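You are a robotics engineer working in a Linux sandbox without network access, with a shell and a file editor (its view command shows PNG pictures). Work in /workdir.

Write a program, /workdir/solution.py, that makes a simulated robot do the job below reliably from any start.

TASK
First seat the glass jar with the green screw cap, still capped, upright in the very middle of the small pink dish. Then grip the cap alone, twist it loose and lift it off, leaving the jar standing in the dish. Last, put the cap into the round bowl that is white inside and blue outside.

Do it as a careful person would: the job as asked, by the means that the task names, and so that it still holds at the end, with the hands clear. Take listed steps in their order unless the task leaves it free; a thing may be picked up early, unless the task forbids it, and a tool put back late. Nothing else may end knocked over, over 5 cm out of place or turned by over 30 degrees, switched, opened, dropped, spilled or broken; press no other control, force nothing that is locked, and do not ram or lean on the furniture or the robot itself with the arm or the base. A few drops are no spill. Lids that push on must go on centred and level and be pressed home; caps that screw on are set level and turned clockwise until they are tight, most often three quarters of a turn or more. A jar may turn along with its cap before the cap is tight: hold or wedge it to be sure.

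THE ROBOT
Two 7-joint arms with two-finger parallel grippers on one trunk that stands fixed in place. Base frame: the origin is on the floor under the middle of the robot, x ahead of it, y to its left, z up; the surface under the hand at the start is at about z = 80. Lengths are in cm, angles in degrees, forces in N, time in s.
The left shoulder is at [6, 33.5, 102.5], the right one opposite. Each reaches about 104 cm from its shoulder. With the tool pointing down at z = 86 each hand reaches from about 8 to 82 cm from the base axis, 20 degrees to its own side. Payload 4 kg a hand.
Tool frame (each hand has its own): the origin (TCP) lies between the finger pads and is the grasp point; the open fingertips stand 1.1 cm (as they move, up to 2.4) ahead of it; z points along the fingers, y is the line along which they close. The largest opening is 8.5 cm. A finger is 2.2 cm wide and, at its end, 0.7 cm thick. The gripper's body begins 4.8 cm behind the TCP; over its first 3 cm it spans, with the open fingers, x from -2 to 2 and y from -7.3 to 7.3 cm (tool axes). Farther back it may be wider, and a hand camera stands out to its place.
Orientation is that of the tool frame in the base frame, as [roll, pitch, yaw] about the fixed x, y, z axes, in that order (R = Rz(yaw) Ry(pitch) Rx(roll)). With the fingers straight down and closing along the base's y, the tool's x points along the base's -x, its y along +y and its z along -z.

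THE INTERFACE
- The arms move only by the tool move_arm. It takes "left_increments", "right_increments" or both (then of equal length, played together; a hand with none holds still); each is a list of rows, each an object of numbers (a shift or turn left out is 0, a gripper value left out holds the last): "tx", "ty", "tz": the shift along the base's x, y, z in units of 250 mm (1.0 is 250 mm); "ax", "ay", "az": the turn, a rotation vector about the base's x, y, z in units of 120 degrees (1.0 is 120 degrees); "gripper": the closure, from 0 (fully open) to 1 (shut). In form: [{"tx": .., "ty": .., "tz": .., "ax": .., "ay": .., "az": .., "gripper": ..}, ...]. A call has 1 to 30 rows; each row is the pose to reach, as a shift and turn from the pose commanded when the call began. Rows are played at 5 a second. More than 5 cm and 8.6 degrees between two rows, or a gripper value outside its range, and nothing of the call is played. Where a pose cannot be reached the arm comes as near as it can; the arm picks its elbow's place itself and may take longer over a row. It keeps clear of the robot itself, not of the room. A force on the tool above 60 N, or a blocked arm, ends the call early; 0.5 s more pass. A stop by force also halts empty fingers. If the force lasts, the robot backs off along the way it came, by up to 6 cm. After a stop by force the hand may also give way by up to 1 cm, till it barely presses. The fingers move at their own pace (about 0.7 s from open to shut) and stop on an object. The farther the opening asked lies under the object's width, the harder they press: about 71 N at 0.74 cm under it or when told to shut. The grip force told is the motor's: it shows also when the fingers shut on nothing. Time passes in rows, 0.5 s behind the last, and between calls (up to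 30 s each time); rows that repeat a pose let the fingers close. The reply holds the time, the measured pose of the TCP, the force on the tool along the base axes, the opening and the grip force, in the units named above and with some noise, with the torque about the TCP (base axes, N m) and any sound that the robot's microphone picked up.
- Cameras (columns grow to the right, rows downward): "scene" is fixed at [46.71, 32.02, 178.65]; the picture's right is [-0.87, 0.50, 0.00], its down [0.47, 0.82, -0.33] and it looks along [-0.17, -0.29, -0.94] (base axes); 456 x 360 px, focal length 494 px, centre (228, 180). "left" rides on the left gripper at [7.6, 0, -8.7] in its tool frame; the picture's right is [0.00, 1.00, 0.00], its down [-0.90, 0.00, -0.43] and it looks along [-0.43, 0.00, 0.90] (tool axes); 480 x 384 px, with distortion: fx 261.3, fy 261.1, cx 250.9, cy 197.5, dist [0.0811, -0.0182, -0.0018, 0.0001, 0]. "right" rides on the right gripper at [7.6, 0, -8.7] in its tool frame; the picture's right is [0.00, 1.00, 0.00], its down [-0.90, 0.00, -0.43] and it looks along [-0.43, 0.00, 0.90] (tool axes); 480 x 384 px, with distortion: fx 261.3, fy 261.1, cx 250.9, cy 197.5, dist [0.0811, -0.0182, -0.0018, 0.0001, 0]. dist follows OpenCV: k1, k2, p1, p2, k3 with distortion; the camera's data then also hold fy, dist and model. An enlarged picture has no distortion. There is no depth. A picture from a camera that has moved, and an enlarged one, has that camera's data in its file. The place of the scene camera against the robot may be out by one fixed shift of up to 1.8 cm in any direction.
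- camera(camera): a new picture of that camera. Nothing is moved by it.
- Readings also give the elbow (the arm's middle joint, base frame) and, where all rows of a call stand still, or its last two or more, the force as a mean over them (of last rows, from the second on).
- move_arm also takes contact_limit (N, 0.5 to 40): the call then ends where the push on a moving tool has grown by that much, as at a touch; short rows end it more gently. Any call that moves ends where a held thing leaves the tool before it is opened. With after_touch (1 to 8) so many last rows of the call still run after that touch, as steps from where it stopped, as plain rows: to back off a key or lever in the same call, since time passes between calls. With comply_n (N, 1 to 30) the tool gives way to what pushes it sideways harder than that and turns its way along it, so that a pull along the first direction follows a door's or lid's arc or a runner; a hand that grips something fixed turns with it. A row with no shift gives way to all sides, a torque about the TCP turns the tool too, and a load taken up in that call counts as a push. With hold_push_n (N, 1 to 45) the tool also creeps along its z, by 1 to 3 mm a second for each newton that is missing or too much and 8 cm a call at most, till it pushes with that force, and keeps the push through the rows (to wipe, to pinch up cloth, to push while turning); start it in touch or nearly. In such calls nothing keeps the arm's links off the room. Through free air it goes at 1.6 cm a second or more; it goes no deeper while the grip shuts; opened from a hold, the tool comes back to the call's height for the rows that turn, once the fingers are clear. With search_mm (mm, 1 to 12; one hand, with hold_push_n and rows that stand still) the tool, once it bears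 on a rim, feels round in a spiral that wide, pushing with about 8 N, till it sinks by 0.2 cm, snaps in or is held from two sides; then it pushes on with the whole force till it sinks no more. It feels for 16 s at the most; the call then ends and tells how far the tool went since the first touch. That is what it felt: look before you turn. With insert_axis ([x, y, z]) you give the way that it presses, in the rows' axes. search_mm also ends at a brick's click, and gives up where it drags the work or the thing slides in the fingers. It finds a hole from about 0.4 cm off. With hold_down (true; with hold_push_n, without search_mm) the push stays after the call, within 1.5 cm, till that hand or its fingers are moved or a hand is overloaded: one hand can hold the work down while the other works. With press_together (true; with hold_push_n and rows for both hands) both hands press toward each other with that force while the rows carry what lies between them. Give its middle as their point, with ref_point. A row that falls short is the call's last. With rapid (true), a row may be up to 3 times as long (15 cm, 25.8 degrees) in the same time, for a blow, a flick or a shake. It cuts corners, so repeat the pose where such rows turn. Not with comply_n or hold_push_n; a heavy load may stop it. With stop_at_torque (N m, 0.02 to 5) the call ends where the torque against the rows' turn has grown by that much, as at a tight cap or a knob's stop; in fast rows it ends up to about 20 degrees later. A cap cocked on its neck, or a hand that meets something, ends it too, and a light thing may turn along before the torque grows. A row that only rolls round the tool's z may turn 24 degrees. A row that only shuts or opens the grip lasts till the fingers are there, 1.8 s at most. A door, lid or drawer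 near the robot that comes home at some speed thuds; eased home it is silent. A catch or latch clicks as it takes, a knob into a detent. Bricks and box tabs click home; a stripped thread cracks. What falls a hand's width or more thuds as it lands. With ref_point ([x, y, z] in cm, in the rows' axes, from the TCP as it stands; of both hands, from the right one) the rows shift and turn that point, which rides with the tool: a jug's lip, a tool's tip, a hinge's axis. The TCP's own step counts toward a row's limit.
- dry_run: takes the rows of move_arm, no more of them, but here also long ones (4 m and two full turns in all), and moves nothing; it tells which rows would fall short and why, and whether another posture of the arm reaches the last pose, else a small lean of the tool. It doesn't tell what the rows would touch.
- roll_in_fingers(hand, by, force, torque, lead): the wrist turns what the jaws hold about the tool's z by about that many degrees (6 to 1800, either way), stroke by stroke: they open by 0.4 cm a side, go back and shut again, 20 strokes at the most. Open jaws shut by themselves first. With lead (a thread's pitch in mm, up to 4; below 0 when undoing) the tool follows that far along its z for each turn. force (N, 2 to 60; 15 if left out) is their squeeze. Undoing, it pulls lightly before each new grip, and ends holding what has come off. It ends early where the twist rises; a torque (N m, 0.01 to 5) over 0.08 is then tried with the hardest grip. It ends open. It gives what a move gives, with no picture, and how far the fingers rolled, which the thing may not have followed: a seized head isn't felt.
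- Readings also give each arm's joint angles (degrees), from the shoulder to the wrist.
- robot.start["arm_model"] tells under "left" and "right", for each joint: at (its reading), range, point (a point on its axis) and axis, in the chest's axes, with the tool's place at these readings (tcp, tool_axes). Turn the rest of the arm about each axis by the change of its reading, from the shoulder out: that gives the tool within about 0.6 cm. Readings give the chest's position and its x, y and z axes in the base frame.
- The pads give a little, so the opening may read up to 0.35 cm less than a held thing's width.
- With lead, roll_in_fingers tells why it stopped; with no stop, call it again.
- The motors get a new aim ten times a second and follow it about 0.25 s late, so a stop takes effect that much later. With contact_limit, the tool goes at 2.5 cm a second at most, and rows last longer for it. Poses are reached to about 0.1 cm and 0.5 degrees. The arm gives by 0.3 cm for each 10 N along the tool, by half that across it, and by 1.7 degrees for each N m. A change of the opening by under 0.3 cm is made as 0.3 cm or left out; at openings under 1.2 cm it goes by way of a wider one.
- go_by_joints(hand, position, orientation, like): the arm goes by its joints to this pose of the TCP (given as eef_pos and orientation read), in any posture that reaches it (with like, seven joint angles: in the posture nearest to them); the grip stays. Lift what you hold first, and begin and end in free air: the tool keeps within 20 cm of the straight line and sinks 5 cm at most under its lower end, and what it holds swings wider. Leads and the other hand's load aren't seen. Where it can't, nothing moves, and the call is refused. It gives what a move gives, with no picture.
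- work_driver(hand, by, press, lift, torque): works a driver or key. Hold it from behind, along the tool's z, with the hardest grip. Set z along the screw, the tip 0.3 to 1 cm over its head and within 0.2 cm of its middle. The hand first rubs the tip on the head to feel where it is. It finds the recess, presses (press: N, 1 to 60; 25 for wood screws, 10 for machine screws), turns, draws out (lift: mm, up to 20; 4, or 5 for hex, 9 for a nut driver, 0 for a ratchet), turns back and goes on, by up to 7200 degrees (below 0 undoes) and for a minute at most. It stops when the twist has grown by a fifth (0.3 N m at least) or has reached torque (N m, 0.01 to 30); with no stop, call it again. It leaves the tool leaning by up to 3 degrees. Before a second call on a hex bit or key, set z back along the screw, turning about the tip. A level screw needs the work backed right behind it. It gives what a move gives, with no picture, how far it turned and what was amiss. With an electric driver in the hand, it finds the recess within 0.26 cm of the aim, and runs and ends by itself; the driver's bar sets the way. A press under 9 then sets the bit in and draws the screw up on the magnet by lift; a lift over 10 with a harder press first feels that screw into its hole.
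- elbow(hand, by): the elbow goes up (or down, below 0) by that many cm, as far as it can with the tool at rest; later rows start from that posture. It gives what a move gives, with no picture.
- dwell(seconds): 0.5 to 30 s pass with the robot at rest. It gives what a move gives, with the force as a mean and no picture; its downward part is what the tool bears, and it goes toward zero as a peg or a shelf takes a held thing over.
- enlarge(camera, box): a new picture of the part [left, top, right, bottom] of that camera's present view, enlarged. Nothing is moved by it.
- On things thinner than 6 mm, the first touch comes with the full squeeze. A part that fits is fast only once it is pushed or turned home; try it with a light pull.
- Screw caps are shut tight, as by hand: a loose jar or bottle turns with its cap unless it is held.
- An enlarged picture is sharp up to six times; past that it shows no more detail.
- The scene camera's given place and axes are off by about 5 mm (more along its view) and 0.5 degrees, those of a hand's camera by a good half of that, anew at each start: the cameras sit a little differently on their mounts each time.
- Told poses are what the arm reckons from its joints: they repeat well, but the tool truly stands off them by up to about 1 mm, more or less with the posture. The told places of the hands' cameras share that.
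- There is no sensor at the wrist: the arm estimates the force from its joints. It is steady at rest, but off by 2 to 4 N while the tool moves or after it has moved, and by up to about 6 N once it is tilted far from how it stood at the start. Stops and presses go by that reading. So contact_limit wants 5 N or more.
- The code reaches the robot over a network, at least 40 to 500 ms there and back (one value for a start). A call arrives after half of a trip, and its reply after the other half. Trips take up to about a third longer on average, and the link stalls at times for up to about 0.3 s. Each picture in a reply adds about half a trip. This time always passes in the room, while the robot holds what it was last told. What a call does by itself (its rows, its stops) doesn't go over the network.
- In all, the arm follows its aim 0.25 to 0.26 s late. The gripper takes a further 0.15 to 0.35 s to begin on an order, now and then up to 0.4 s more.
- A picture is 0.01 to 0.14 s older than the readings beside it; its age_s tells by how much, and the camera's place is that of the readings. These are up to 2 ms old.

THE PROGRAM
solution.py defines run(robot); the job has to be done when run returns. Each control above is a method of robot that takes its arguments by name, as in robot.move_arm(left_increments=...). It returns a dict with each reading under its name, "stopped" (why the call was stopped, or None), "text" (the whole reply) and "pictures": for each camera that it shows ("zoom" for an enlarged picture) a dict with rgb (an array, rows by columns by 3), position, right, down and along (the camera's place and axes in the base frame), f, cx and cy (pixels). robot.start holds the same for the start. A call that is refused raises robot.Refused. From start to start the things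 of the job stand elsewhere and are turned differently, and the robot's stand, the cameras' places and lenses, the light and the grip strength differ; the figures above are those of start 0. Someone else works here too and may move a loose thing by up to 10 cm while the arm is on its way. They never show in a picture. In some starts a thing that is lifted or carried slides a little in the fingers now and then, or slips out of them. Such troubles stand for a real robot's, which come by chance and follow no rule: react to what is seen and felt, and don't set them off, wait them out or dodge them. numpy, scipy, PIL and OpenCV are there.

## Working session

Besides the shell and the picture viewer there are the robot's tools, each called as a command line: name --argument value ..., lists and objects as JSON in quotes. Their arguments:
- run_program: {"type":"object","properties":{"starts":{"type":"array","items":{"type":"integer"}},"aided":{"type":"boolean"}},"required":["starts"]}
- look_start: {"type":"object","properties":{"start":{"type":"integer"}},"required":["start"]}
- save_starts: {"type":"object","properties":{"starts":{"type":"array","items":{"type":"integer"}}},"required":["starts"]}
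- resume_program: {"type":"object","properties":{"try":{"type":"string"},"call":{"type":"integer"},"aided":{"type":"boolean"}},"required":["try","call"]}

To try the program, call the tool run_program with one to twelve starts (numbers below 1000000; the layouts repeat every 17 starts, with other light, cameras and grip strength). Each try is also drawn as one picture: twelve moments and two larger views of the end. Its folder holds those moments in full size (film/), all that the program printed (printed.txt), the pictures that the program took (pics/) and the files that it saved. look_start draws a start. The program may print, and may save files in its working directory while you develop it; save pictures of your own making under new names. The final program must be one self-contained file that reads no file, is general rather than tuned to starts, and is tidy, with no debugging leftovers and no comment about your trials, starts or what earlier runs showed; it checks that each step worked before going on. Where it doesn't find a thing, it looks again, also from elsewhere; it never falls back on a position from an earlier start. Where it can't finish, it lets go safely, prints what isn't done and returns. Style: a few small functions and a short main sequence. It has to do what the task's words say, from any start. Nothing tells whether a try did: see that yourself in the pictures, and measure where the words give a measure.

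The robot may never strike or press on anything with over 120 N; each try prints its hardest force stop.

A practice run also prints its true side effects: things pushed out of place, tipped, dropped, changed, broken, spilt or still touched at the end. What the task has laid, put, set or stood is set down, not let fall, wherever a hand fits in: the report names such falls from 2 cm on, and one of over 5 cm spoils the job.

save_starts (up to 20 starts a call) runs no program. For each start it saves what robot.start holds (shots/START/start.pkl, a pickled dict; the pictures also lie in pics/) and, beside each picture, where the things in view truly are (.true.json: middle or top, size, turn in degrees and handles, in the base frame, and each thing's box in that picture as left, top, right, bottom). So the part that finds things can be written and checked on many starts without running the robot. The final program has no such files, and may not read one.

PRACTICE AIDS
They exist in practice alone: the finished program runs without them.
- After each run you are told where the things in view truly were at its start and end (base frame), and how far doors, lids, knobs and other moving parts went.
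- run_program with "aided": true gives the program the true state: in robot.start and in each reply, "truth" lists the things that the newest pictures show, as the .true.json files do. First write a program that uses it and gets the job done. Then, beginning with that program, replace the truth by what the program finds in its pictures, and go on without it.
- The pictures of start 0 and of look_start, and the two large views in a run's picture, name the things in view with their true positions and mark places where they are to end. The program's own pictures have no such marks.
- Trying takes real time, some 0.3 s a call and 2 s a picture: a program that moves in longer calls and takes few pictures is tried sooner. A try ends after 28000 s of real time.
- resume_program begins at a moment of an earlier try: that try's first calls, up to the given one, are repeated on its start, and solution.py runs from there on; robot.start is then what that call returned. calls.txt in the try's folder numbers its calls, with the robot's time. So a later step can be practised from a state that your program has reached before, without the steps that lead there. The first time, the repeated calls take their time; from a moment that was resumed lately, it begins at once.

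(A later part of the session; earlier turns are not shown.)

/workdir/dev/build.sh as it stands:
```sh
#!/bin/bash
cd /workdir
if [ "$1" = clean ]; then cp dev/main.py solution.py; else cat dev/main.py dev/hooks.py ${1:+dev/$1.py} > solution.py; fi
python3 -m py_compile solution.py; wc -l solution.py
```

```bash
cd /workdir; sed -n 401,900p dev/main.py
```

```text
def calibrate(hand, cap):
    """Find how the hand's camera sits on its mount, from several views of the cap."""
    slopes, seen = [], []
    for z, aside, turn in ((HOVER, 0, 0), (HOVER, 6, 90), (CLEAR, 6, 90), (CLEAR, 9, 0), (CLEAR, 0, 0)):
        hand.move(hand.above(cap[:2] + (0, aside), z, turn))
        picture, axes = hand.look(), hand.rotation().as_matrix()
        place = spot(picture, CAP, cap)
        if apart(place, cap) > 2:
            raise Setback("the jar has moved")
        ray = place[:3] - picture["position"]
        onto_plane = np.c_[np.eye(2), -ray[:2] / ray[2]]
        slopes.append(np.c_[np.eye(2), -onto_plane @ axes, -onto_plane @ np.cross(axes.T, ray).T])
        seen.append(place[:2])
    slopes, seen = np.vstack(slopes), np.concatenate(seen)
    restraint = np.diag([0, 0, 0.1, 0.1, 0.1, 6, 6, 6])   # on the cap's place, the shift and the turn
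    fit = np.linalg.lstsq(np.r_[slopes, restraint], np.r_[seen, np.zeros(8)], rcond=None)[0]
    if abs(slopes @ fit - seen).max() > 0.25:
        raise Setback("the views of the cap do not agree")
    hand.mount_error = fit[2:]


# ---------------------------------------------------------------- step 1: the jar into the dish

def grip_cap(hand, cap):
    """Come down on the cap, turned as the hand now is, and shut the fingers on it."""
    attitude = hand.pose()[3:]
    for z in (cap[2] + 6, max(cap[2] + 0.3, LOWEST)):
        cap = spot(hand.look(), CAP, cap)
        hand.move(np.r_[cap[:2], hand.pose()[2], attitude])
        hand.move(np.r_[cap[:2], z, attitude], contact_limit=10)
    if apart(spot(hand.look(), CAP, cap), cap) > 0.7:
        raise Setback("the cap is not between the fingers")
    hand.grip(1)
    if not hand.holds():
        raise Setback("the fingers missed the cap")


def carry(hand, goal, bowl):
    """Carry what the hand holds to this pose: low, round the bowl and straight for the last stretch."""
    hand.rise_to(CARRY, step=1)
    start = hand.pose()
    if apart(start, goal) > 10:
        near_goal = goal + np.r_[10 * unit(bearing(start - goal)), 0, 0, 0]
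        way = np.array(path(start, [near_goal], 2.5))
        offsets = way[:, :2] - bowl[:2]
        way[:, :2] = bowl[:2] + offsets * np.maximum(1, 13 / norm(offsets, axis=1, keepdims=True))
        hand.move(*way)
    hand.move(goal)


def set_aside(hand, places):
    """Set what the hand holds from above down on a free spot of the table, and let go."""
    if hand.holds():
        carry(hand, hand.above(places["free"], CARRY), places["bowl"])
    hand.let_go()


def stand_up(hand, free):
    """Take the fallen jar by its cap, swing it upright over the free spot and set it down."""
    hand.move(hand.above(LOOKOUTS[0], TRAVEL))
    cap = search_fallen_cap(hand)
    hand.move(hand.facing(LOOKOUTS[0], TRAVEL, cap[3]))
    for _ in range(2):
        hand.move(hand.facing(cap, CLEAR, cap[3]), contact_limit=15)
        seen = spot(hand.look(), CAP_ON_EDGE, cap)
        cap = np.r_[seen[:3], cap[3] + wrapped(seen[3] - cap[3], 180)]
    for z in (CLEAR, FALLEN_AXIS + 0.6):
        hand.move(hand.facing(cap, z, cap[3]), contact_limit=10)
    hand.grip(1)
    if not hand.holds():
        raise Setback("the fingers missed the cap of the fallen jar")
    hand.rise_to(CARRY, step=1)
    heading = hand.radial(free) + 122
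    pose = hand.facing(free[:2] - 3.5 * unit(heading), CARRY, heading)
    hand.move(np.r_[pose[:3], hand.pose()[3:]], *[pose + [0, 0, 0, 0, lean] for lean in range(0, 71, 14)])
    hand.let_go()   # this near to upright, the jar rocks onto its foot
    hand.move(pose + [0, 0, TRAVEL - CARRY, 0, 0])


def upright_cap(hand, places):
    """The place of the cap on the standing jar; a jar that has fallen over is stood up first."""
    hand.move(hand.above(LOOKOUTS[0], TRAVEL))
    try:
        return search(hand, CAP, JAR_TOP)
    except Setback:
        if "free" not in places:
            raise
    stand_up(hand, places["free"])
    return search(hand, CAP, JAR_TOP)


def over_dish(hand, dish, z):
    """A pose over the dish with the camera over one of its short sides."""
    return hand.above(dish, z, min(wrapped(dish[3] - 50, 180) + 50, 100))


def jar_and_dish(hand, top, dish):
    """The places of the jar under the hand and of the dish, from one picture."""
    picture = hand.look()
    jar = spot(picture, CAP, np.r_[hand.pose()[:2], top], free_z=True)
    return jar, spot(picture, DISH, dish, jar=jar)


def centre_over_dish(hand, places):
    """Bring the held jar over the dish and tell the pose that would seat it."""
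    way = np.full(2, np.inf)
    for _ in range(6):
        if norm(way) > 2:
            carry(hand, over_dish(hand, places["dish"], CARRY), places["bowl"])
        else:
            hand.move(np.r_[hand.pose()[:2] + way, CARRY, hand.pose()[3], 90], step=1)
        pose = hand.pose()
        jar, places["dish"] = jar_and_dish(hand, pose[2] - 0.3, places["dish"])
        way = places["dish"][:2] - jar[:2]
        if norm(way) < 0.4:
            return np.r_[pose[:3] + np.r_[way, SEATED_TOP - jar[2]], pose[3], 90]
    raise Setback("the jar does not come over the middle of the dish")


def lower_into_dish(hand, seat, dish):
    """Lower the jar to the dish's floor; the dish is barely wider, so feel across for the way in."""
    for aside in (0, 0.12, -0.12, 0, 0.24, -0.24, 0.36, -0.36):
        hand.move(seat + np.r_[aside * unit(dish[3] + 90), 2, 0, 0], step=1)
        hand.lower_to(seat[2] - 1)
        if not hand.holds():
            raise Setback("the jar slipped out of the fingers")
        if hand.pose()[2] < seat[2] + 0.55:
            return
    raise Setback("the jar does not go down into the dish")


def seated(hand, places):
    """Whether the jar under the hand stands in the middle of the dish; if so, its place is noted."""
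    with suppress(Setback):
        jar, places["dish"] = jar_and_dish(hand, SEATED_TOP, places["dish"])
        if apart(jar, places["dish"]) < 0.3 and abs(jar[2] - SEATED_TOP) < 0.6:
            places["jar"] = np.r_[jar[:2], SEATED_TOP, 0]
    return "jar" in places


def seat_jar(hand, places):
    """Stand the capped jar in the middle of the dish."""
    was_seated = places.pop("jar", None) is not None
    set_aside(hand, places)
    if not hand.mount_error.any():
        calibrate(hand, upright_cap(hand, places))
    cap = upright_cap(hand, places)
    if "dish" in places and apart(cap, places["dish"]) < 11:
        hand.move(over_dish(hand, np.r_[cap[:3], places["dish"][3]], HOVER))
        if was_seated and seated(hand, places):
            return
        grip_cap(hand, cap)   # it may lean on the rim, so it goes back onto the table first
        set_aside(hand, places)
        cap = upright_cap(hand, places)
    places.setdefault("free", cap)
    dish = search(hand, DISH, DISH_RIM, jar=cap)
    places["bowl"] = search(hand, BOWL, BOWL_RIM, jar=cap)
    hand.move(over_dish(hand, dish, CLEAR))
    places["dish"] = spot(hand.look(), DISH, dish, jar=cap)
    hand.move(hand.above(cap, CLEAR))
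    grip_cap(hand, cap)
    lower_into_dish(hand, centre_over_dish(hand, places), places["dish"])
    hand.grip(0)
    hand.rise_to(HOVER)
    if not seated(hand, places):
        raise Setback("the jar is not seated in the middle of the dish")


# ---------------------------------------------------------------- step 2: the cap off the jar

def share_work(left, right, jar, bowl):
    """The hand that twists, the hand that holds and its heading, with room enough for both."""
    def merit(choice):
        twister, holder, heading = choice
        usual, middle, span = (-65, 10, 40) if holder is left else (45, 50, 25)
        wrists = jar[:2] - np.outer([29.6, 37.1], unit(heading)) - holder.shoulder
        palm = jar[:2] - np.outer(np.arange(0, 13, 2), unit(heading))
        room = min(66 - apart(jar, twister.shoulder),                             # reach
                   (135 - abs(wrapped(heading + 180 - twister.radial(jar)))) / 3,  # range of the wrist
                   (span - abs(bearing(wrists) - middle).max()) / 3,              # free way for the arm
                   norm(wrists, axis=1).min() - 27,                               # bend of the elbow
                   norm(palm - bowl[:2], axis=1).min() - 13.5)                    # gap to the bowl
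        return min(room, 2) - abs(heading - usual) / 50
    return max([(left, right, heading) for heading in range(0, 90, 2)]
               + [(right, left, heading) for heading in range(-104, -20, 2)], key=merit)


def side_poses(jar, heading):
    """Poses of the holding hand: high up, just before the jar, and round its body."""
    around = along_fingers(np.r_[jar[:2], TABLE + 5.8, heading, 20], -0.5)
    before = along_fingers(around, -8)
    return along_fingers(before, -6) + [0, 0, 16, 0, 0], before, around


def hold_jar(hand, jar, heading):
    """Take the seated jar by its body, from the side."""
    high, before, around = side_poses(jar, heading)
    for pose, stops in ((high, {}), (before, {"contact_limit": 15})):
        hand.move(pose, **stops)
        if apart(spot(hand.look(), CAP_AND_NECK, jar), jar) > 2:
            raise Setback("the jar has moved")
    hand.move(around, step=1, contact_limit=10)
    hand.grip(1)
    if not hand.holds(6.5, 7.6):
        raise Setback("the fingers missed the jar")


def release_jar(hand, jar):
    """Let go of the jar's body and go back the way the hand came."""
    hand.grip(0)
    high, before, _ = side_poses(jar, hand.pose()[3])
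    for pose, step in ((before, 1), (high, 4)):
        if hand.pose()[2] < pose[2] - 0.5:
            hand.move(pose, step=step)
    hand.stow()


def straddle_cap(hand, jar, holder_heading):
    """Bring the open fingers down round the cap, with the camera over the holding hand."""
    over = hand.facing(jar, CLEAR, holder_heading + 180)
    short_of_jar = hand.shoulder + max(apart(jar, hand.shoulder) - 20, 20) * unit(hand.radial(jar))
    hand.move(hand.tucked(hand.free_azimuth), np.r_[short_of_jar, TRAVEL, over[3:]], over)
    hand.raise_elbow()
    seen = spot(hand.look(), CAP, jar, free_z=True)
    if apart(seen, jar) > 2:
        raise Setback("the jar has moved")
    if not hand.mount_error.any():
        hand.mount_error[:3] = hand.rotation().inv().apply(jar[:3] - seen[:3])
    hand.grip(0.1)
    pose = np.r_[jar[:2], SEATED_TOP + 0.5, over[3:]]
    hand.move(pose, step=1, contact_limit=10)
    return pose


def unscrew(hand, pose):
    """Turn the cap anticlockwise stroke by stroke, till a light pull lifts it off."""
    for stroke in range(10):
        hand.move(pose + [0, 0, 0.04 * stroke, -36, 0], step=4.4)
        hand.grip(1)
        if not hand.holds():
            raise Setback("the fingers missed the cap")
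        hand.nudge(0.05, 72, 9 if stroke else 16)
        height = hand.pose()[2]
        hand.nudge(0.6, 0, 3)
        off = hand.pose()[2] > height + 0.4 and hand.nudge(3, 0, 8, contact_limit=10)
        if off or not hand.holds():
            hand.nudge(0, -36, 6)
            return
        hand.nudge(-0.5, 0, 2)
        hand.grip(0.1)
    raise Setback("the cap does not come off")


def open_jar(left, right, places):
    """Seat the jar, hold it and take its cap off; tell the hand that twisted and the one that held."""
    right.stow()
    left.stow()
    persist(seat_jar, left, places)
    jar = places["jar"]
    left.move(left.above(LOOKOUTS[0], TRAVEL))
    places["bowl"] = search(left, BOWL, BOWL_RIM, jar=jar)
    twister, holder, heading = share_work(left, right, jar, places["bowl"])
    left.stow()
    holder.move(holder.tucked(holder.free_azimuth))
    holder.swing(holder.levelled(), -18, 128, -20)
    try:
        hold_jar(holder, jar, heading)
        unscrew(twister, straddle_cap(twister, jar, heading))
    except Setback:
        twister.let_go()
        release_jar(holder, jar)
        raise
    return twister, holder


# ---------------------------------------------------------------- step 3: the cap into the bowl

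def reach_over(hand, place, z, obstacles):
    """A pose over the place from which the hand can go down past these (place, radius) obstacles."""
    outline = np.array([(0, -7), (0, -4), (0, 4), (0, 7), (6, 0), (10, 0)])   # fingers and camera
    heights = LOWEST + np.array([2, 0, 0, 2, 7, 7])

    def merit(turn):
        points = place[:2] + turned(outline, hand.above(place, z, turn)[3])
        gaps = [norm(points - other[:2], axis=1)[heights < other[2] + 1].min() - radius
                for other, radius in obstacles]
        return min(4, *gaps) - abs(turn + 20) / 40
    lean = np.clip(1.3 * (apart(place, hand.shoulder) - 52), 0, 25)
    return hand.above(place, z, max(range(-90, 91, 10), key=merit)) + [0, 0, 0, 0, lean]


def fetch_cap(hand, places):
    """Pick the cap up again from where it fell; False if it lies in the bowl."""
    hand.let_go()
    cap = search(hand, CAP, CAP_ON_TABLE, SEATED_TOP)
    places["bowl"] = search(hand, BOWL, BOWL_RIM, jar=places["jar"])
    if apart(cap, places["bowl"]) < 5:
        return False
    hand.move(reach_over(hand, cap, CLEAR, [(places["jar"], 3.6), (places["bowl"], 7.5)]))
    grip_cap(hand, cap)
    hand.rise_to(CARRY + 1)
    return True


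def centre_over_bowl(hand, places):
    """Bring the held cap over the middle of the bowl."""
    hand.raise_elbow()
    for _ in range(5):
        hand.move(reach_over(hand, places["bowl"], CARRY, [(places["jar"], 3.6)]), step=3)
        places["bowl"] = search(hand, BOWL, BOWL_RIM, jar=places["jar"])
        if apart(hand.pose(), places["bowl"]) < 0.4:
            return
    raise Setback("the cap does not come over the middle of the bowl")


def put_cap_in_bowl(hand, places):
    """Lay the cap on the floor of the bowl."""
    if not hand.holds() and not fetch_cap(hand, places):
        return
    centre_over_bowl(hand, places)
    hand.lower_to(CAP_IN_BOWL + 0.9)
    if hand.pose()[2] > CAP_IN_BOWL + 2.5:
        hand.rise_to(CARRY)
        raise Setback("the cap did not come down to the floor of the bowl")
    hand.grip(0.2)
    hand.let_go()
    if apart(spot(hand.look(), CAP, np.r_[places["bowl"][:2], CAP_IN_BOWL]), places["bowl"]) > 4:
        raise Setback("the cap is not in the bowl")


# ---------------------------------------------------------------- the job

def persist(step, *args, tries=6):
    """Do a step, beginning it anew after a setback."""
    for tries_left in reversed(range(tries)):
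        try:
            return step(*args)
        except Setback as setback:
            if not tries_left:
                raise
            print("Trying again:", setback)


def check_jar(hand, jar):
    """See that the jar stands open in the middle of the dish."""
    hand.move(hand.above(jar, CLEAR))
    picture = hand.look()
    mouth = spot(picture, MOUTH, np.r_[jar[:2], MOUTH_RING])
    if apart(mouth, spot(picture, DISH, np.r_[jar[:2], DISH_RIM], jar=jar)) > 0.7:
        raise Setback("the open jar is no longer in the middle of the dish")


def run(robot):
    readings = dict(robot.start)
    places = {}   # where the dish, the seated jar, the bowl and a free spot were last seen
    left, right = Hand(robot, "left", readings), Hand(robot, "right", readings)
    try:
        twister, holder = persist(open_jar, left, right, places, tries=2)
        persist(release_jar, holder, places["jar"], tries=2)
        persist(put_cap_in_bowl, twister, places)
        check_jar(twister, places["jar"])
        twister.stow()
        print("Done: the open jar stands in the dish and its cap lies in the bowl.")
    except (Setback, robot.Refused) as setback:
        print("Not done:", setback)
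        for hand in (left, right):
            with suppress(Setback, robot.Refused):
                set_aside(hand, places)
```

```bash
cd /workdir; cat dev/hooks.py; echo ------; cat dev/stage4.py; echo -----; cat dev/mkresume.py; echo ----; cat dev/sum.py; dev/build.sh
```

```text
# ======== DEBUG HOOKS
import functools as _ft, traceback as _tb
np.set_printoptions(precision=2, suppress=True, linewidth=250)
_LOG = open('log.txt', 'w')
_N = [0]; _T = {}
def _log(*a): print(*a, file=_LOG, flush=True)
def _truth():
    out = []
    for t in _T.get('truth', []):
        if t['name'] in ('mint jar', 'lid', 'jewellery dish', 'cereal bowl') and 'centre' in t:
            out.append('%s %s y%s t%s' % (t['name'].split()[-1], t['centre'], t.get('yaw'), t.get('tilt')))
    return ' | '.join(out)
class _Robot:
    def __init__(s, r): s._r = r; s.start = r.start; s.Refused = r.Refused
    def __getattr__(s, name):
        def call(**k):
            _N[0] += 1
            try: r = getattr(s._r, name)(**k)
            except s._r.Refused as e:
                _log('  #%d REFUSED' % _N[0], name, e); raise
            if 'truth' in r: _T['truth'] = r['truth']
            if name == 'camera':
                _log('  #%d cam' % _N[0], k['camera'], 'TRUE', _truth())
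            elif 'left_eef_pos' in r:
                h = k.get('hand') or ('left' if 'left_increments' in k else 'right')
                n = len(k.get(h + '_increments', []))
                extra = [l for l in r['text'].split('\n') if any(w in l.lower() for w in ('sound', 'heard', 'short', 'microphone'))]
                _log('  #%d' % _N[0], name[:4], h[0], n, 't', r['t'], r[h + '_eef_pos'], r[h + '_orientation'], 'F', r[h + '_force'], 'Tz', r[h + '_torque'][2], 'w', r[h + '_width'],
                     'q', [round(q) for q in r[h + '_joint angles']], 'e', [round(q) for q in r[h + '_elbow']], r['stopped'] or '', extra or '')
            return r
        return call
def _wrap(name, enter):
    f = globals()[name]
    @_ft.wraps(f)
    def g(*a, **k):
        if enter: _log(name.upper(), *[x.name if hasattr(x, 'name') else x for x in a if not isinstance(x, (list, dict))])
        try: r = f(*a, **k)
        except Setback as e:
            _log('!! SETBACK in', name, e); raise
        if name == 'find': _log('     find', a[1].name, round(float(a[2]), 2), '->', r)
        if name == 'calibrate': _log('     mount', a[0].mount_error[:3], np.degrees(a[0].mount_error[3:]))
        return r
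    globals()[name] = g
_wrap('find', False)
for _n in "calibrate grip_cap carry centre_over_dish lower_into_dish straddle_cap check_jar seat_jar hold_jar release_jar unscrew put_cap_in_bowl centre_over_bowl set_aside stand_up search fetch_cap open_jar".split():
    if _n in globals(): _wrap(_n, True)
_run = run
def run(robot):
    try: _run(_Robot(robot))
    except Exception:
        _log(_tb.format_exc()); print(_tb.format_exc()[-600:])
------

def run(robot):
    robot = _Robot(robot); readings = dict(robot.start); left = Hand(robot, 'left', readings)
    left.mount_error = np.array([0.02, 0.19, -0.51, -0.001570797, -0.0, -0.0022689290000000003])
    places = dict(free=np.array([48.79, -0.11, 91.1, -0.0]), dish=np.array([32.93, 21.06, 81.8, 86.02]), bowl=np.array([56.69, -15.26, 86.8, -0.0]))
    try: persist(seat_jar, left, places, tries=2)
    except Exception: print(_tb.format_exc()[-500:])
    print(_truth())
-----
"""mkresume.py RUN: stage file that restores places and the calibration of that run, for seat_jar"""
import sys,re
L=open('/workdir/runs/%s/log.txt'%sys.argv[1]).read()
m=re.search(r'mount \[(.*?)\] \[(.*?)\]',L); mount=[float(x) for x in m[1].split()]+[float(x)*0.0174533 for x in m[2].split()]
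g=lambda k:[float(x) for x in re.findall(r'find %s [\d.]+ -> \[(.*?)\]'%k,L)[0].split()]
open('/workdir/dev/stage4.py','w').write(f'''
def run(robot):
    robot = _Robot(robot); readings = dict(robot.start); left = Hand(robot, 'left', readings)
    left.mount_error = np.array({mount})
    places = dict(free=np.array({g('cap')}), dish=np.array({g('dish')}), bowl=np.array({g('bowl')}))
    try: persist(seat_jar, left, places, tries=2)
    except Exception: print(_tb.format_exc()[-500:])
    print(_truth())
''')
----
import sys,re,glob,numpy as np
for run in sorted(sum([glob.glob('/workdir/runs/'+a+'*') for a in sys.argv[1:]],[])):
    try: L=open(run+'/log.txt').read().split('\n')
    except FileNotFoundError: print(run,'no log'); continue
    ph='';ev=[];low=[];none=[];n=0;t=0;F=0;strokes=0
    for l in L:
        if re.match('[A-Z_]+ ',l):
            ph=l.split()[0]
            if ph=='HOLD_JAR': ev.append('hold %s %s'%(l.split()[1],l.split()[-1]))
        m=re.match(r'  #(\d+) (\w+) ([lr]) (\d+) t ([\d.]+) (\[.*?\]) (\[.*?\]) F (\[.*?\]).* w ([\d.]+) q (\[.*?\]) e (\[.*?\]) (.*)',l)
        if m:
            n=m[1];t=m[5];f=np.abs(eval(m[8])).max()
            if f>12: ev.append('#%s F%s %s'%(n,m[8],ph))
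            if m[12].strip():
                if 'changed by' in m[12]:
                    if ph=='LOWER_INTO_DISH': low.append(eval(m[6])[2])
                    else: ev.append('#%s touch %s z%.1f'%(n,ph,eval(m[6])[2]))
                else: ev.append('#%s %s %s'%(n,ph,m[12][:110]))
        if l.startswith('!!') and (not ev or l.split(None,4)[4][:60] not in ev[-1]): ev.append('#%s !! '%n+l.split(None,3)[3][:90])
        if 'REFUSED' in l or 'Error' in l: ev.append(l[:150])
        if l.endswith('None'): none.append(l.split()[1]+'@'+ph[:6])
        if 'mount' in l: mount=l.strip()
    print(run.split('/')[-1],'calls',n,'t',t,'low',low,'| none:',' '.join(none))
    for e in ev: print('     ',e)
822 solution.py
```

run_program --starts '[14,16,2,3]' --aided true

```text
start 14: the program ran to its end; ended at 237 s after 117 calls; force stops 0; side effects: none; picture: runs/025_start14/film.png
truly, at the start (base frame, cm): mint jar middle [31.1, -1.3, 85.4], turned 87.0 degrees; jewellery dish top [53.4, 4.3, 80.3], turned -78.0 degrees; lid middle [31.1, -1.3, 90.4], turned 87.0 degrees; cereal bowl top [61.5, -14.5, 80.8], turned -118.0 degrees; arcade game left button middle [38.5, -37.0, 88.2], slid to -0.0 (shut 0.0, open 0.3); calculator divide key middle [43.7, 27.9, 82.4], slid to -0.0 (shut 0.0, open 0.2); calculator times key middle [40.5, 27.9, 82.4], slid to -0.0 (shut 0.0, open 0.2); calculator minus key middle [37.3, 27.9, 82.4], slid to -0.0 (shut 0.0, open 0.2); arcade game right button middle [38.5, -41.5, 88.2], slid to -0.0 (shut 0.0, open 0.3); jewellery dish middle [53.4, 4.3, 80.9], turned -78.0 degrees; calculator plus key middle [34.1, 27.9, 82.4], slid to -0.0 (shut 0.0, open 0.2); calculator nine key middle [43.7, 31.3, 82.4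], slid to -0.0 (shut 0.0, open 0.2); arcade game middle [47.5, -47.0, 101.3], turned -90.0 degrees; calculator six key middle [40.5, 31.3, 82.4], slid to -0.0 (shut 0.0, open 0.2); calculator three key middle [37.3, 31.3, 82.4], slid to -0.0 (shut 0.0, open 0.2); calculator equals key middle [34.1, 31.3, 82.4], slid to -0.0 (shut 0.0, open 0.2)
truly, at the end (base frame, cm): mint jar middle [53.4, 4.3, 85.8], turned -172.0 degrees; lid middle [61.9, -14.5, 81.5], turned 124.0 degrees; cereal bowl top [61.5, -14.4, 80.8], turned -118.0 degrees; arcade game left button middle [38.5, -37.0, 88.2], slid to -0.0 (shut 0.0, open 0.3); arcade game right button middle [38.5, -41.5, 88.2], slid to -0.0 (shut 0.0, open 0.3); arcade game start button middle [38.5, -49.0, 88.2], slid to -0.0 (shut 0.0, open 0.3); arcade game middle [47.5, -47.0, 101.3], turned -90.0 degrees; calculator clear key middle [34.1, 38.1, 82.4], slid to -0.0 (shut 0.0, open 0.2); calculator zero key middle [34.1, 34.7, 82.4], slid to -0.0 (shut 0.0, open 0.2); arcade game fire button middle [38.5, -56.5, 88.2], slid to -0.0 (shut 0.0, open 0.3); calculator one key middle [37.3, 38.1, 82.4], slid to -0.0 (shut 0.0, open 0.2); calculator equals key middle [34.1, 31.3, 82.4], slid to -0.0 (shut 0.0, open 0.2); calculator two key middle [37.3, 34.7, 82.4], slid to -0.0 (shut 0.0, open 0.2); calculator four key middle [40.5, 38.1, 82.4], slid to -0.0 (shut 0.0, open 0.2); calculator three key middle [37.3, 31.3, 82.4], slid to -0.0 (shut 0.0, open 0.2); calculator plus key middle [34.1, 27.9, 82.4], slid to -0.0 (shut 0.0, open 0.2)
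truly, parts that move: arcade game left button slides from 0 (shut) to 3 (open) mm: -0 at the start, -0 to -0 on the way, -0 at the end; calculator divide key slides from 0 (shut) to 2 (open) mm: -0 at the start, -0 to -0 on the way, -0 at the end; calculator times key slides from 0 (shut) to 2 (open) mm: -0 at the start, -0 to -0 on the way, -0 at the end; calculator minus key slides from 0 (shut) to 2 (open) mm: -0 at the start, -0 to -0 on the way, -0 at the end; arcade game right button slides from 0 (shut) to 3 (open) mm: -0 at the start, -0 to -0 on the way, -0 at the end; calculator plus key slides from 0 (shut) to 2 (open) mm: -0 at the start, -0 to -0 on the way, -0 at the end; calculator nine key slides from 0 (shut) to 2 (open) mm: -0 at the start, -0 to -0 on the way, -0 at the end; calculator six key slides from 0 (shut) to 2 (open) mm: -0 at the start, -0 to -0 on the way, -0 at the end
Done: the open jar stands in the dish and its cap lies in the bowl.

start 16: the program ran to its end; ended at 266 s after 136 calls; force stops 0; side effects: none; picture: runs/025_start16/film.png
truly, at the start (base frame, cm): mint jar middle [31.0, -10.1, 85.4], turned -2.0 degrees; jewellery dish top [38.7, 12.9, 80.3], turned -6.0 degrees; lid middle [31.0, -10.1, 90.4], turned -2.0 degrees; cereal bowl top [59.3, -7.5, 80.8], turned -150.0 degrees; arcade game middle [47.5, -42.0, 101.3], turned -90.0 degrees; arcade game left button middle [38.5, -32.0, 88.2], slid to -0.0 (shut 0.0, open 0.3); jewellery dish middle [38.7, 12.9, 80.9], turned -6.0 degrees; arcade game right button middle [38.5, -36.5, 88.2], slid to -0.0 (shut 0.0, open 0.3); calculator divide key middle [43.7, 32.9, 82.4], slid to -0.0 (shut 0.0, open 0.2); calculator times key middle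 [40.5, 32.9, 82.4], slid to -0.0 (shut 0.0, open 0.2); calculator minus key middle [37.3, 32.9, 82.4], slid to -0.0 (shut 0.0, open 0.2); calculator plus key middle [34.1, 32.9, 82.4], slid to -0.0 (shut 0.0, open 0.2); arcade game start button middle [38.5, -44.0, 88.2], slid to -0.0 (shut 0.0, open 0.3); calculator nine key middle [43.7, 36.3, 82.4], slid to -0.0 (shut 0.0, open 0.2); calculator six key middle [40.5, 36.3, 82.4], slid to -0.0 (shut 0.0, open 0.2); calculator three key middle [37.3, 36.3, 82.4], slid to -0.0 (shut 0.0, open 0.2)
truly, at the end (base frame, cm): mint jar middle [38.9, 12.6, 85.8], turned -5.0 degrees; lid middle [59.7, -7.4, 81.5], turned -69.0 degrees; cereal bowl top [59.3, -7.3, 80.8], turned -150.0 degrees; arcade game right button middle [38.5, -36.5, 88.2], slid to -0.0 (shut 0.0, open 0.3); arcade game left button middle [38.5, -32.0, 88.2], slid to -0.0 (shut 0.0, open 0.3); arcade game start button middle [38.5, -44.0, 88.2], slid to -0.0 (shut 0.0, open 0.3); arcade game middle [47.5, -42.0, 101.3], turned -90.0 degrees; arcade game fire button middle [38.5, -51.5, 88.2], slid to -0.0 (shut 0.0, open 0.3); calculator clear key middle [34.1, 43.1, 82.4], slid to -0.0 (shut 0.0, open 0.2); calculator zero key middle [34.1, 39.7, 82.4], slid to -0.0 (shut 0.0, open 0.2); calculator equals key middle [34.1, 36.3, 82.4], slid to -0.0 (shut 0.0, open 0.2); arcade game switch middle [32.0, -52.0, 83.7], turned to -0.0 degrees (shut 0.0, open 50.0); calculator one key middle [37.3, 43.1, 82.4], slid to -0.0 (shut 0.0, open 0.2); calculator two key middle [37.3, 39.7, 82.4], slid to -0.0 (shut 0.0, open 0.2); calculator plus key middle [34.1, 32.9, 82.4], slid to -0.0 (shut 0.0, open 0.2); calculator three key middle [37.3, 36.3, 82.4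], slid to -0.0 (shut 0.0, open 0.2)
truly, parts that move: arcade game left button slides from 0 (shut) to 3 (open) mm: -0 at the start, -0 to -0 on the way, -0 at the end; arcade game right button slides from 0 (shut) to 3 (open) mm: -0 at the start, -0 to -0 on the way, -0 at the end; calculator divide key slides from 0 (shut) to 2 (open) mm: -0 at the start, -0 to -0 on the way, -0 at the end; calculator times key slides from 0 (shut) to 2 (open) mm: -0 at the start, -0 to -0 on the way, -0 at the end; calculator minus key slides from 0 (shut) to 2 (open) mm: -0 at the start, -0 to -0 on the way, -0 at the end; calculator plus key slides from 0 (shut) to 2 (open) mm: -0 at the start, -0 to -0 on the way, -0 at the end; arcade game start button slides from 0 (shut) to 3 (open) mm: -0 at the start, -0 to -0 on the way, -0 at the end; calculator nine key slides from 0 (shut) to 2 (open) mm: -0 at the start, -0 to -0 on the way, -0 at the end
Trying again: stopped in row 7 (left hand): the held thing left the tool; the commanded pose is now the measured one
Done: the open jar stands in the dish and its cap lies in the bowl.

start 2: the program ran to its end; ended at 240 s after 116 calls; force stops 0; side effects: none; picture: runs/025_start2/film.png
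truly, at the start (base frame, cm): mint jar middle [39.6, 5.2, 85.4], turned 11.0 degrees; jewellery dish top [44.1, 21.9, 80.3], turned -17.0 degrees; lid middle [39.6, 5.2, 90.4], turned 11.0 degrees; cereal bowl top [60.6, -12.2, 80.8], turned 107.0 degrees; jewellery dish middle [44.1, 21.9, 80.9], turned -17.0 degrees; calculator minus key middle [42.3, 32.9, 82.4], slid to -0.0 (shut 0.0, open 0.2); calculator plus key middle [39.1, 32.9, 82.4], slid to -0.0 (shut 0.0, open 0.2); arcade game left button middle [43.5, -32.0, 88.2], slid to -0.0 (shut 0.0, open 0.3); calculator times key middle [45.5, 32.9, 82.4], slid to -0.0 (shut 0.0, open 0.2); calculator divide key middle [48.7, 32.9, 82.4], slid to -0.0 (shut 0.0, open 0.2); calculator three key middle [42.3, 36.3, 82.4], slid to -0.0 (shut 0.0, open 0.2); calculator equals key middle [39.1, 36.3, 82.4], slid to -0.0 (shut 0.0, open 0.2); cereal bowl middle [60.6, -12.2, 83.4], turned 107.0 degrees; calculator six key middle [45.5, 36.3, 82.4], slid to -0.0 (shut 0.0, open 0.2); calculator nine key middle [48.7, 36.3, 82.4], slid to -0.0 (shut 0.0, open 0.2); calculator two key middle [42.3, 39.7, 82.4], slid to -0.0 (shut 0.0, open 0.2)
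truly, at the end (base frame, cm): mint jar middle [44.3, 21.8, 85.8], turned 13.0 degrees; lid middle [60.8, -12.1, 81.5], turned -160.0 degrees; cereal bowl top [60.6, -12.0, 80.8], turned 107.0 degrees; arcade game right button middle [43.5, -36.5, 88.2], slid to -0.0 (shut 0.0, open 0.3); arcade game left button middle [43.5, -32.0, 88.2], slid to -0.0 (shut 0.0, open 0.3); arcade game start button middle [43.5, -44.0, 88.2], slid to -0.0 (shut 0.0, open 0.3); arcade game fire button middle [43.5, -51.5, 88.2], slid to -0.0 (shut 0.0, open 0.3); arcade game middle [52.5, -42.0, 101.3], turned -90.0 degrees; calculator clear key middle [39.1, 43.1, 82.4], slid to -0.0 (shut 0.0, open 0.2); calculator zero key middle [39.1, 39.7, 82.4], slid to -0.0 (shut 0.0, open 0.2); arcade game switch middle [37.0, -52.0, 83.7], turned to -0.0 degrees (shut 0.0, open 50.0); calculator equals key middle [39.1, 36.3, 82.4], slid to -0.0 (shut 0.0, open 0.2); calculator plus key middle [39.1, 32.9, 82.4], slid to -0.0 (shut 0.0, open 0.2); calculator one key middle [42.3, 43.1, 82.4], slid to -0.0 (shut 0.0, open 0.2); calculator two key middle [42.3, 39.7, 82.4], slid to -0.0 (shut 0.0, open 0.2); calculator three key middle [42.3, 36.3, 82.4], slid to -0.0 (shut 0.0, open 0.2)
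truly, parts that move: calculator minus key slides from 0 (shut) to 2 (open) mm: -0 at the start, -0 to -0 on the way, -0 at the end; calculator plus key slides from 0 (shut) to 2 (open) mm: -0 at the start, -0 to -0 on the way, -0 at the end; arcade game left button slides from 0 (shut) to 3 (open) mm: -0 at the start, -0 to -0 on the way, -0 at the end; calculator times key slides from 0 (shut) to 2 (open) mm: -0 at the start, -0 to -0 on the way, -0 at the end; calculator divide key slides from 0 (shut) to 2 (open) mm: -0 at the start, -0 to -0 on the way, -0 at the end; calculator three key slides from 0 (shut) to 2 (open) mm: -0 at the start, -0 to -0 on the way, -0 at the end; calculator equals key slides from 0 (shut) to 2 (open) mm: -0 at the start, -0 to -0 on the way, -0 at the end; calculator six key slides from 0 (shut) to 2 (open) mm: -0 at the start, -0 to -0 on the way, -0 at the end
Done: the open jar stands in the dish and its cap lies in the bowl.

start 3: the program ran to its end; ended at 252 s after 118 calls; force stops 0; side effects: none; picture: runs/025_start3/film.png
truly, at the start (base frame, cm): mint jar middle [44.8, 13.7, 85.4], turned 43.0 degrees; jewellery dish top [26.2, 22.1, 80.3], turned -172.0 degrees; lid middle [44.8, 13.7, 90.4], turned 43.0 degrees; cereal bowl top [50.4, -10.0, 80.8], turned 180.0 degrees; calculator divide key middle [38.7, 32.9, 82.4], slid to -0.0 (shut 0.0, open 0.2); calculator nine key middle [38.7, 36.3, 82.4], slid to -0.0 (shut 0.0, open 0.2); calculator times key middle [35.5, 32.9, 82.4], slid to -0.0 (shut 0.0, open 0.2); calculator eight key middle [38.7, 39.7, 82.4], slid to -0.0 (shut 0.0, open 0.2); calculator six key middle [35.5, 36.3, 82.4], slid to -0.0 (shut 0.0, open 0.2);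 calculator five key middle [35.5, 39.7, 82.4], slid to -0.0 (shut 0.0, open 0.2); calculator minus key middle [32.3, 32.9, 82.4], slid to -0.0 (shut 0.0, open 0.2); calculator middle [37.0, 38.0, 81.1], turned -90.0 degrees; calculator seven key middle [38.7, 43.1, 82.4], slid to -0.0 (shut 0.0, open 0.2); calculator three key middle [32.3, 36.3, 82.4], slid to -0.0 (shut 0.0, open 0.2); calculator two key middle [32.3, 39.7, 82.4], slid to -0.0 (shut 0.0, open 0.2); calculator four key middle [35.5, 43.1, 82.4], slid to -0.0 (shut 0.0, open 0.2)
truly, at the end (base frame, cm): mint jar middle [26.1, 22.1, 85.8], turned 49.0 degrees; lid middle [50.7, -9.8, 81.5], turned 22.0 degrees; cereal bowl top [50.5, -9.9, 80.8], turned -179.0 degrees; arcade game middle [42.5, -42.0, 101.3], turned -90.0 degrees; arcade game right button middle [33.5, -36.5, 88.2], slid to -0.0 (shut 0.0, open 0.3); arcade game left button middle [33.5, -32.0, 88.2], slid to -0.0 (shut 0.0, open 0.3); arcade game start button middle [33.5, -44.0, 88.2], slid to -0.0 (shut 0.0, open 0.3); arcade game fire button middle [33.5, -51.5, 88.2], slid to -0.0 (shut 0.0, open 0.3); calculator clear key middle [29.1, 43.1, 82.4], slid to -0.0 (shut 0.0, open 0.2); calculator zero key middle [29.1, 39.7, 82.4], slid to -0.0 (shut 0.0, open 0.2); calculator equals key middle [29.1, 36.3, 82.4], slid to -0.0 (shut 0.0, open 0.2); calculator one key middle [32.3, 43.1, 82.4], slid to -0.0 (shut 0.0, open 0.2); calculator two key middle [32.3, 39.7, 82.4], slid to -0.0 (shut 0.0, open 0.2); calculator three key middle [32.3, 36.3, 82.4], slid to -0.0 (shut 0.0, open 0.2); calculator plus key middle [29.1, 32.9, 82.4], slid to -0.0 (shut 0.0, open 0.2); arcade game switch middle [27.0, -52.0, 83.7], turned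 to -0.0 degrees (shut 0.0, open 50.0)
truly, parts that move: calculator divide key slides from 0 (shut) to 2 (open) mm: -0 at the start, -0 to -0 on the way, -0 at the end; calculator nine key slides from 0 (shut) to 2 (open) mm: -0 at the start, -0 to -0 on the way, -0 at the end; calculator times key slides from 0 (shut) to 2 (open) mm: -0 at the start, -0 to -0 on the way, -0 at the end; calculator eight key slides from 0 (shut) to 2 (open) mm: -0 at the start, -0 to -0 on the way, -0 at the end; calculator six key slides from 0 (shut) to 2 (open) mm: -0 at the start, -0 to -0 on the way, -0 at the end; calculator five key slides from 0 (shut) to 2 (open) mm: -0 at the start, -0 to -0 on the way, -0 at the end; calculator minus key slides from 0 (shut) to 2 (open) mm: -0 at the start, -0 to -0 on the way, -0 at the end; calculator seven key slides from 0 (shut) to 2 (open) mm: -0 at the start, -0 to -0 on the way, -0 at the end
Done: the open jar stands in the dish and its cap lies in the bowl.
```

```bash
cd /workdir; python3 dev/sum.py 025 024
```

```text
024_start10 calls 65 t 199.8 low [91.82] | none: cap@SEARCH cap@SEARCH cap@SEARCH cap@SEARCH cap@SEARCH cap@SEARCH cap@SEARCH cap@SEARCH fallen@STAND_ dish@SEARCH dish@SEARCH bowl@SEARCH
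      #15 !! search the cap is not to be seen
      #32 touch STAND_UP z91.1
025_start14 calls 117 t 236.5 low [91.87] | none: bowl@SEARCH bowl@SEARCH
      hold left -66
025_start16 calls 136 t 265.7 low [91.78] | none: bowl@SEARCH
      #39 CARRY stopped in row 7 (left hand): the held thing left the tool; the commanded pose is now the measured one 
      hold left -80
025_start2 calls 116 t 240.3 low [91.87] | none: bowl@SEARCH bowl@SEARCH
      hold right 44
      #106 touch SEARCH z83.8
025_start3 calls 118 t 251.9 low [91.83] | none: bowl@SEARCH bowl@SEARCH
      hold left -100
```

View /workdir/runs/025_start16/film.png

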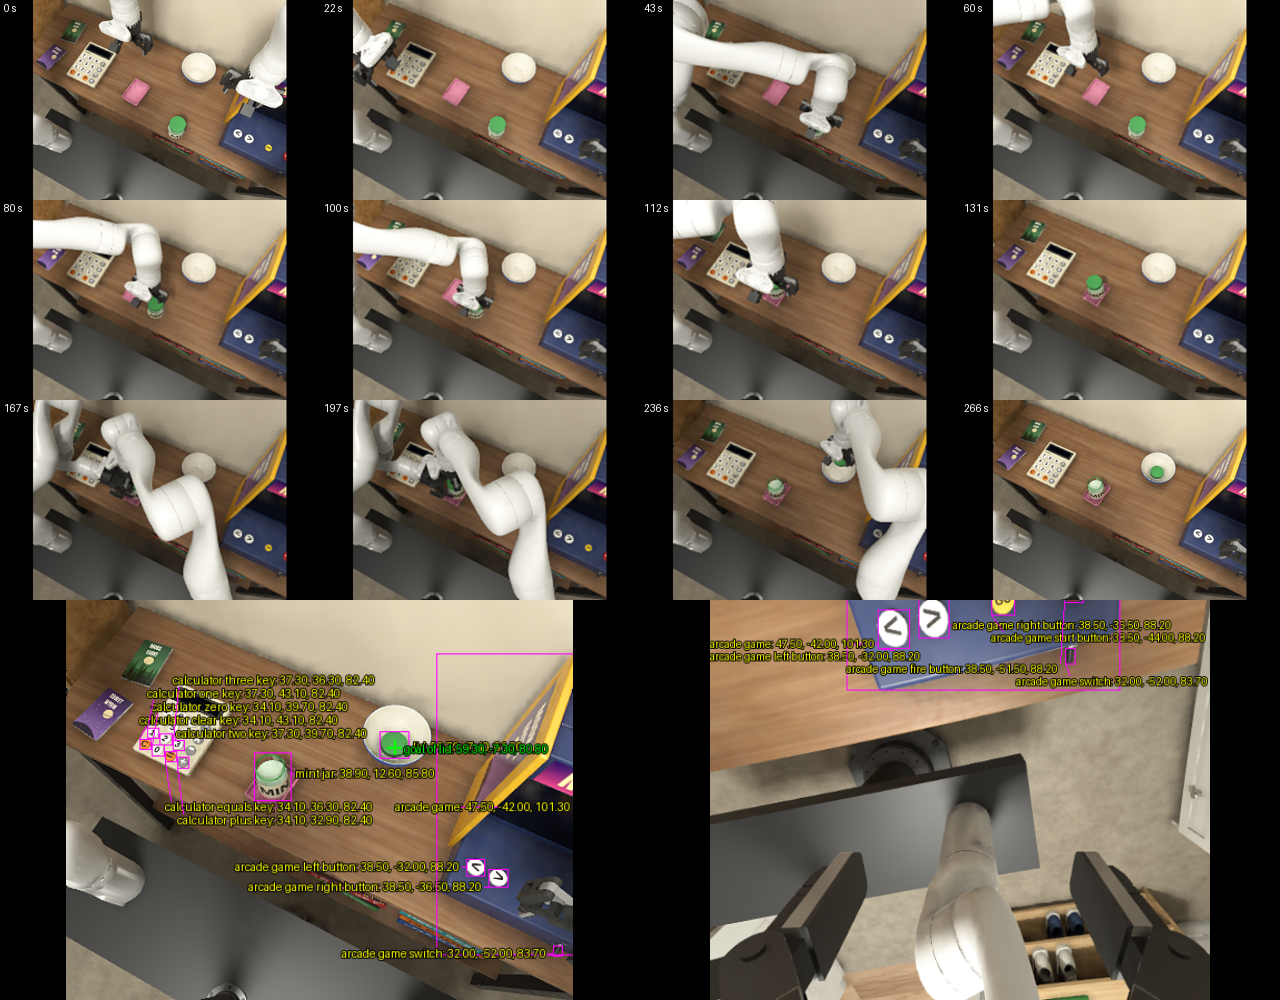

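```bash
cd /workdir; for r in runs/025_*; do echo $r; grep -n "TRUE" $r/log.txt | tail -1; grep -n "find" $r/log.txt | tail -3; done; sed -n '/PUT_CAP_IN_BOWL/,$p' runs/025_start2/log.txt | cut -c1-230
```

```text
runs/025_start14
162:  #113 cam right TRUE jar [53.4, 4.3, 85.8] y-172.0 t0 | lid [61.9, -14.5, 81.5] y124.0 t0 | dish [53.4, 4.3, 80.9] y-78.0 t0 | bowl [61.5, -14.4, 83.4] y-118.0 t0
159:     find cap 82.3 -> [ 61.75 -14.57  82.3    0.  ]
163:     find open jar 89.7 -> [53.32  4.16 89.7  -0.  ]
164:     find dish 81.8 -> [ 53.11   4.24  81.8  102.14]
runs/025_start16
198:  #132 cam right TRUE jar [38.9, 12.6, 85.8] y-5.0 t0 | lid [59.7, -7.4, 81.5] y-69.0 t0 | dish [38.7, 12.6, 80.9] y-6.0 t0
195:     find cap 82.3 -> [59.82 -7.21 82.3   0.  ]
199:     find open jar 89.7 -> [39.03 12.81 89.7   0.  ]
200:     find dish 81.8 -> [ 38.64  12.81  81.8  173.98]
runs/025_start2
161:  #112 cam left TRUE jar [44.3, 21.8, 85.8] y13.0 t0 | lid [60.8, -12.1, 81.5] y-160.0 t0 | dish [44.1, 21.9, 80.9] y-17.0 t0
158:     find cap 82.3 -> [ 60.82 -12.17  82.3    0.  ]
162:     find open jar 89.7 -> [44.34 21.78 89.7  -0.  ]
163:     find dish 81.8 -> [ 44.09  21.88  81.8  163.  ]
runs/025_start3
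163:  #114 cam right TRUE jar [26.1, 22.1, 85.8] y49.0 t0 | lid [50.7, -9.8, 81.5] y22.0 t0 | dish [26.2, 22.1, 80.9] y-173.0 t0
160:     find cap 82.3 -> [50.68 -9.6  82.3   0.  ]
164:     find open jar 89.7 -> [26.02 22.34 89.7  -0.  ]
165:     find dish 81.8 -> [25.78 22.32 81.8   7.52]
PUT_CAP_IN_BOWL left
CENTRE_OVER_BOWL left
  #99 elbo l 0 t 204.2 [44.24, 21.77, 95.88] [179.8, 0.2, -136.0] F [1.6, -0.5, -0.2] Tz 0.12 w 6.13 q [20, 18, 5, 103, -2, 60, 121] e [18, 29, 143]  
  #100 move l 20 t 208.8 [59.57, -6.34, 94.5] [179.9, 21.7, 168.6] F [0.8, 0.9, -0.6] Tz 0.09 w 6.13 q [39, 40, -4, 71, 18, 51, 141] e [27, 16, 135]  
  #101 move l 3 t 210.1 [61.3, -12.43, 94.67] [-179.9, 25.2, 160.4] F [-0.2, 0.5, -2.1] Tz 0.11 w 6.13 q [40, 45, -7, 64, 20, 50, 146] e [29, 14, 132]  
SEARCH left bowl 86.8
  #102 cam left TRUE jar [44.3, 21.8, 85.8] y13.0 t0 | lid [61.8, -12.6, 93.7] y-156.0 t25 | bowl [60.6, -12.2, 83.4] y107.0 t0 | dish [44.1, 21.9, 80.9] y-17.0 t0
     find bowl 86.8 -> [ 60.7  -12.24  86.8   -0.  ]
  #103 move l 1 t 211.2 [60.67, -12.13, 94.64] [-179.9, 24.7, 159.8] F [1.1, -0.5, -2.2] Tz 0.09 w 6.13 q [40, 44, -8, 65, 20, 50, 146] e [29, 15, 133]  
SEARCH left bowl 86.8
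  #104 cam left TRUE jar [44.3, 21.8, 85.8] y13.0 t0 | lid [61.3, -12.4, 93.7] y-156.0 t24 | bowl [60.6, -12.2, 83.4] y107.0 t0 | dish [44.1, 21.9, 80.9] y-17.0 t0
     find bowl 86.8 -> [ 60.72 -12.26  86.8   -0.  ]
  #105 move l 20 t 216.1 [60.7, -12.24, 87.8] [-180.0, 24.7, 159.8] F [1.2, 0.0, -0.9] Tz 0.11 w 6.13 q [40, 48, -6, 70, 22, 41, 142] e [30, 13, 131]  
  #106 move l 13 t 219.6 [60.64, -12.05, 83.81] [-179.9, 24.7, 159.8] F [0.9, 0.2, 0.6] Tz 0.07 w 6.13 q [42, 51, -4, 73, 22, 36, 142] e [31, 12, 129] stopped in row 13 (left hand): the force on the tool changed by as much as was 
  #107 move l 1 t 220.9 [60.63, -12.08, 83.83] [-180.0, 24.7, 159.8] F [0.5, -0.8, -0.2] Tz 0.06 w 6.75 q [42, 51, -4, 73, 22, 36, 142] e [31, 12, 129]  
  #108 move l 10 t 223.7 [60.62, -12.08, 102.98] [-179.9, 24.7, 159.8] F [1.7, 0.2, -1.8] Tz -0.14 w 6.75 q [40, 41, -8, 55, 17, 62, 150] e [28, 16, 134]  
  #109 move l 1 t 224.9 [60.62, -12.08, 102.95] [-180.0, 24.7, 159.8] F [1.6, 0.2, -1.7] Tz -0.15 w 8.51 q [40, 41, -8, 55, 17, 62, 150] e [28, 16, 134]  
  #110 cam left TRUE jar [44.3, 21.8, 85.8] y13.0 t0 | lid [60.8, -12.1, 81.5] y-160.0 t0 | bowl [60.6, -12.0, 83.4] y107.0 t0 | dish [44.1, 21.9, 80.9] y-17.0 t0
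     find cap 82.3 -> [ 60.82 -12.17  82.3    0.  ]
CHECK_JAR left [44.16 21.79 91.5   0.  ]
  #111 move l 13 t 228.4 [44.2, 21.85, 103.02] [179.8, 0.2, -177.1] F [1.2, -1.1, 0.4] Tz 0.23 w 8.51 q [12, 14, -6, 94, 2, 72, 159] e [16, 31, 143]  
  #112 cam left TRUE jar [44.3, 21.8, 85.8] y13.0 t0 | lid [60.8, -12.1, 81.5] y-160.0 t0 | dish [44.1, 21.9, 80.9] y-17.0 t0
     find open jar 89.7 -> [44.34 21.78 89.7  -0.  ]
     find dish 81.8 -> [ 44.09  21.88  81.8  163.  ]
  #113 move l 20 t 233.5 [24.58, 30.38, 113.74] [-179.7, -0.2, -91.0] F [0.0, -1.1, 0.6] Tz 0.05 w 8.51 q [-6, -18, -8, 104, -3, 94, 89] e [-7, 32, 142]  
  #114 move l 19 t 238.0 [24.12, 41.94, 115.94] [179.6, 0.3, 24.6] F [0.2, -1.7, -0.2] Tz 0.18 w 8.51 q [-38, -15, -7, 98, -2, 97, 6] e [-3, 27, 143]  
  #115 go_b l 0 t 239.5 [24.14, 41.94, 116.03] [180.0, -0.2, 25.0] F [1.0, -1.3, -0.4] Tz 0.12 w 8.51 q [-25, -15, 1, 98, 0, 97, 1] e [-4, 29, 143]  
  #116 move l 1 t 240.3 [24.14, 41.95, 116.04] [180.0, -0.2, 25.0] F [1.1, -1.4, -0.5] Tz 0.12 w 8.51 q [-26, -15, 1, 98, 0, 97, 1] e [-4, 29, 143]  
```

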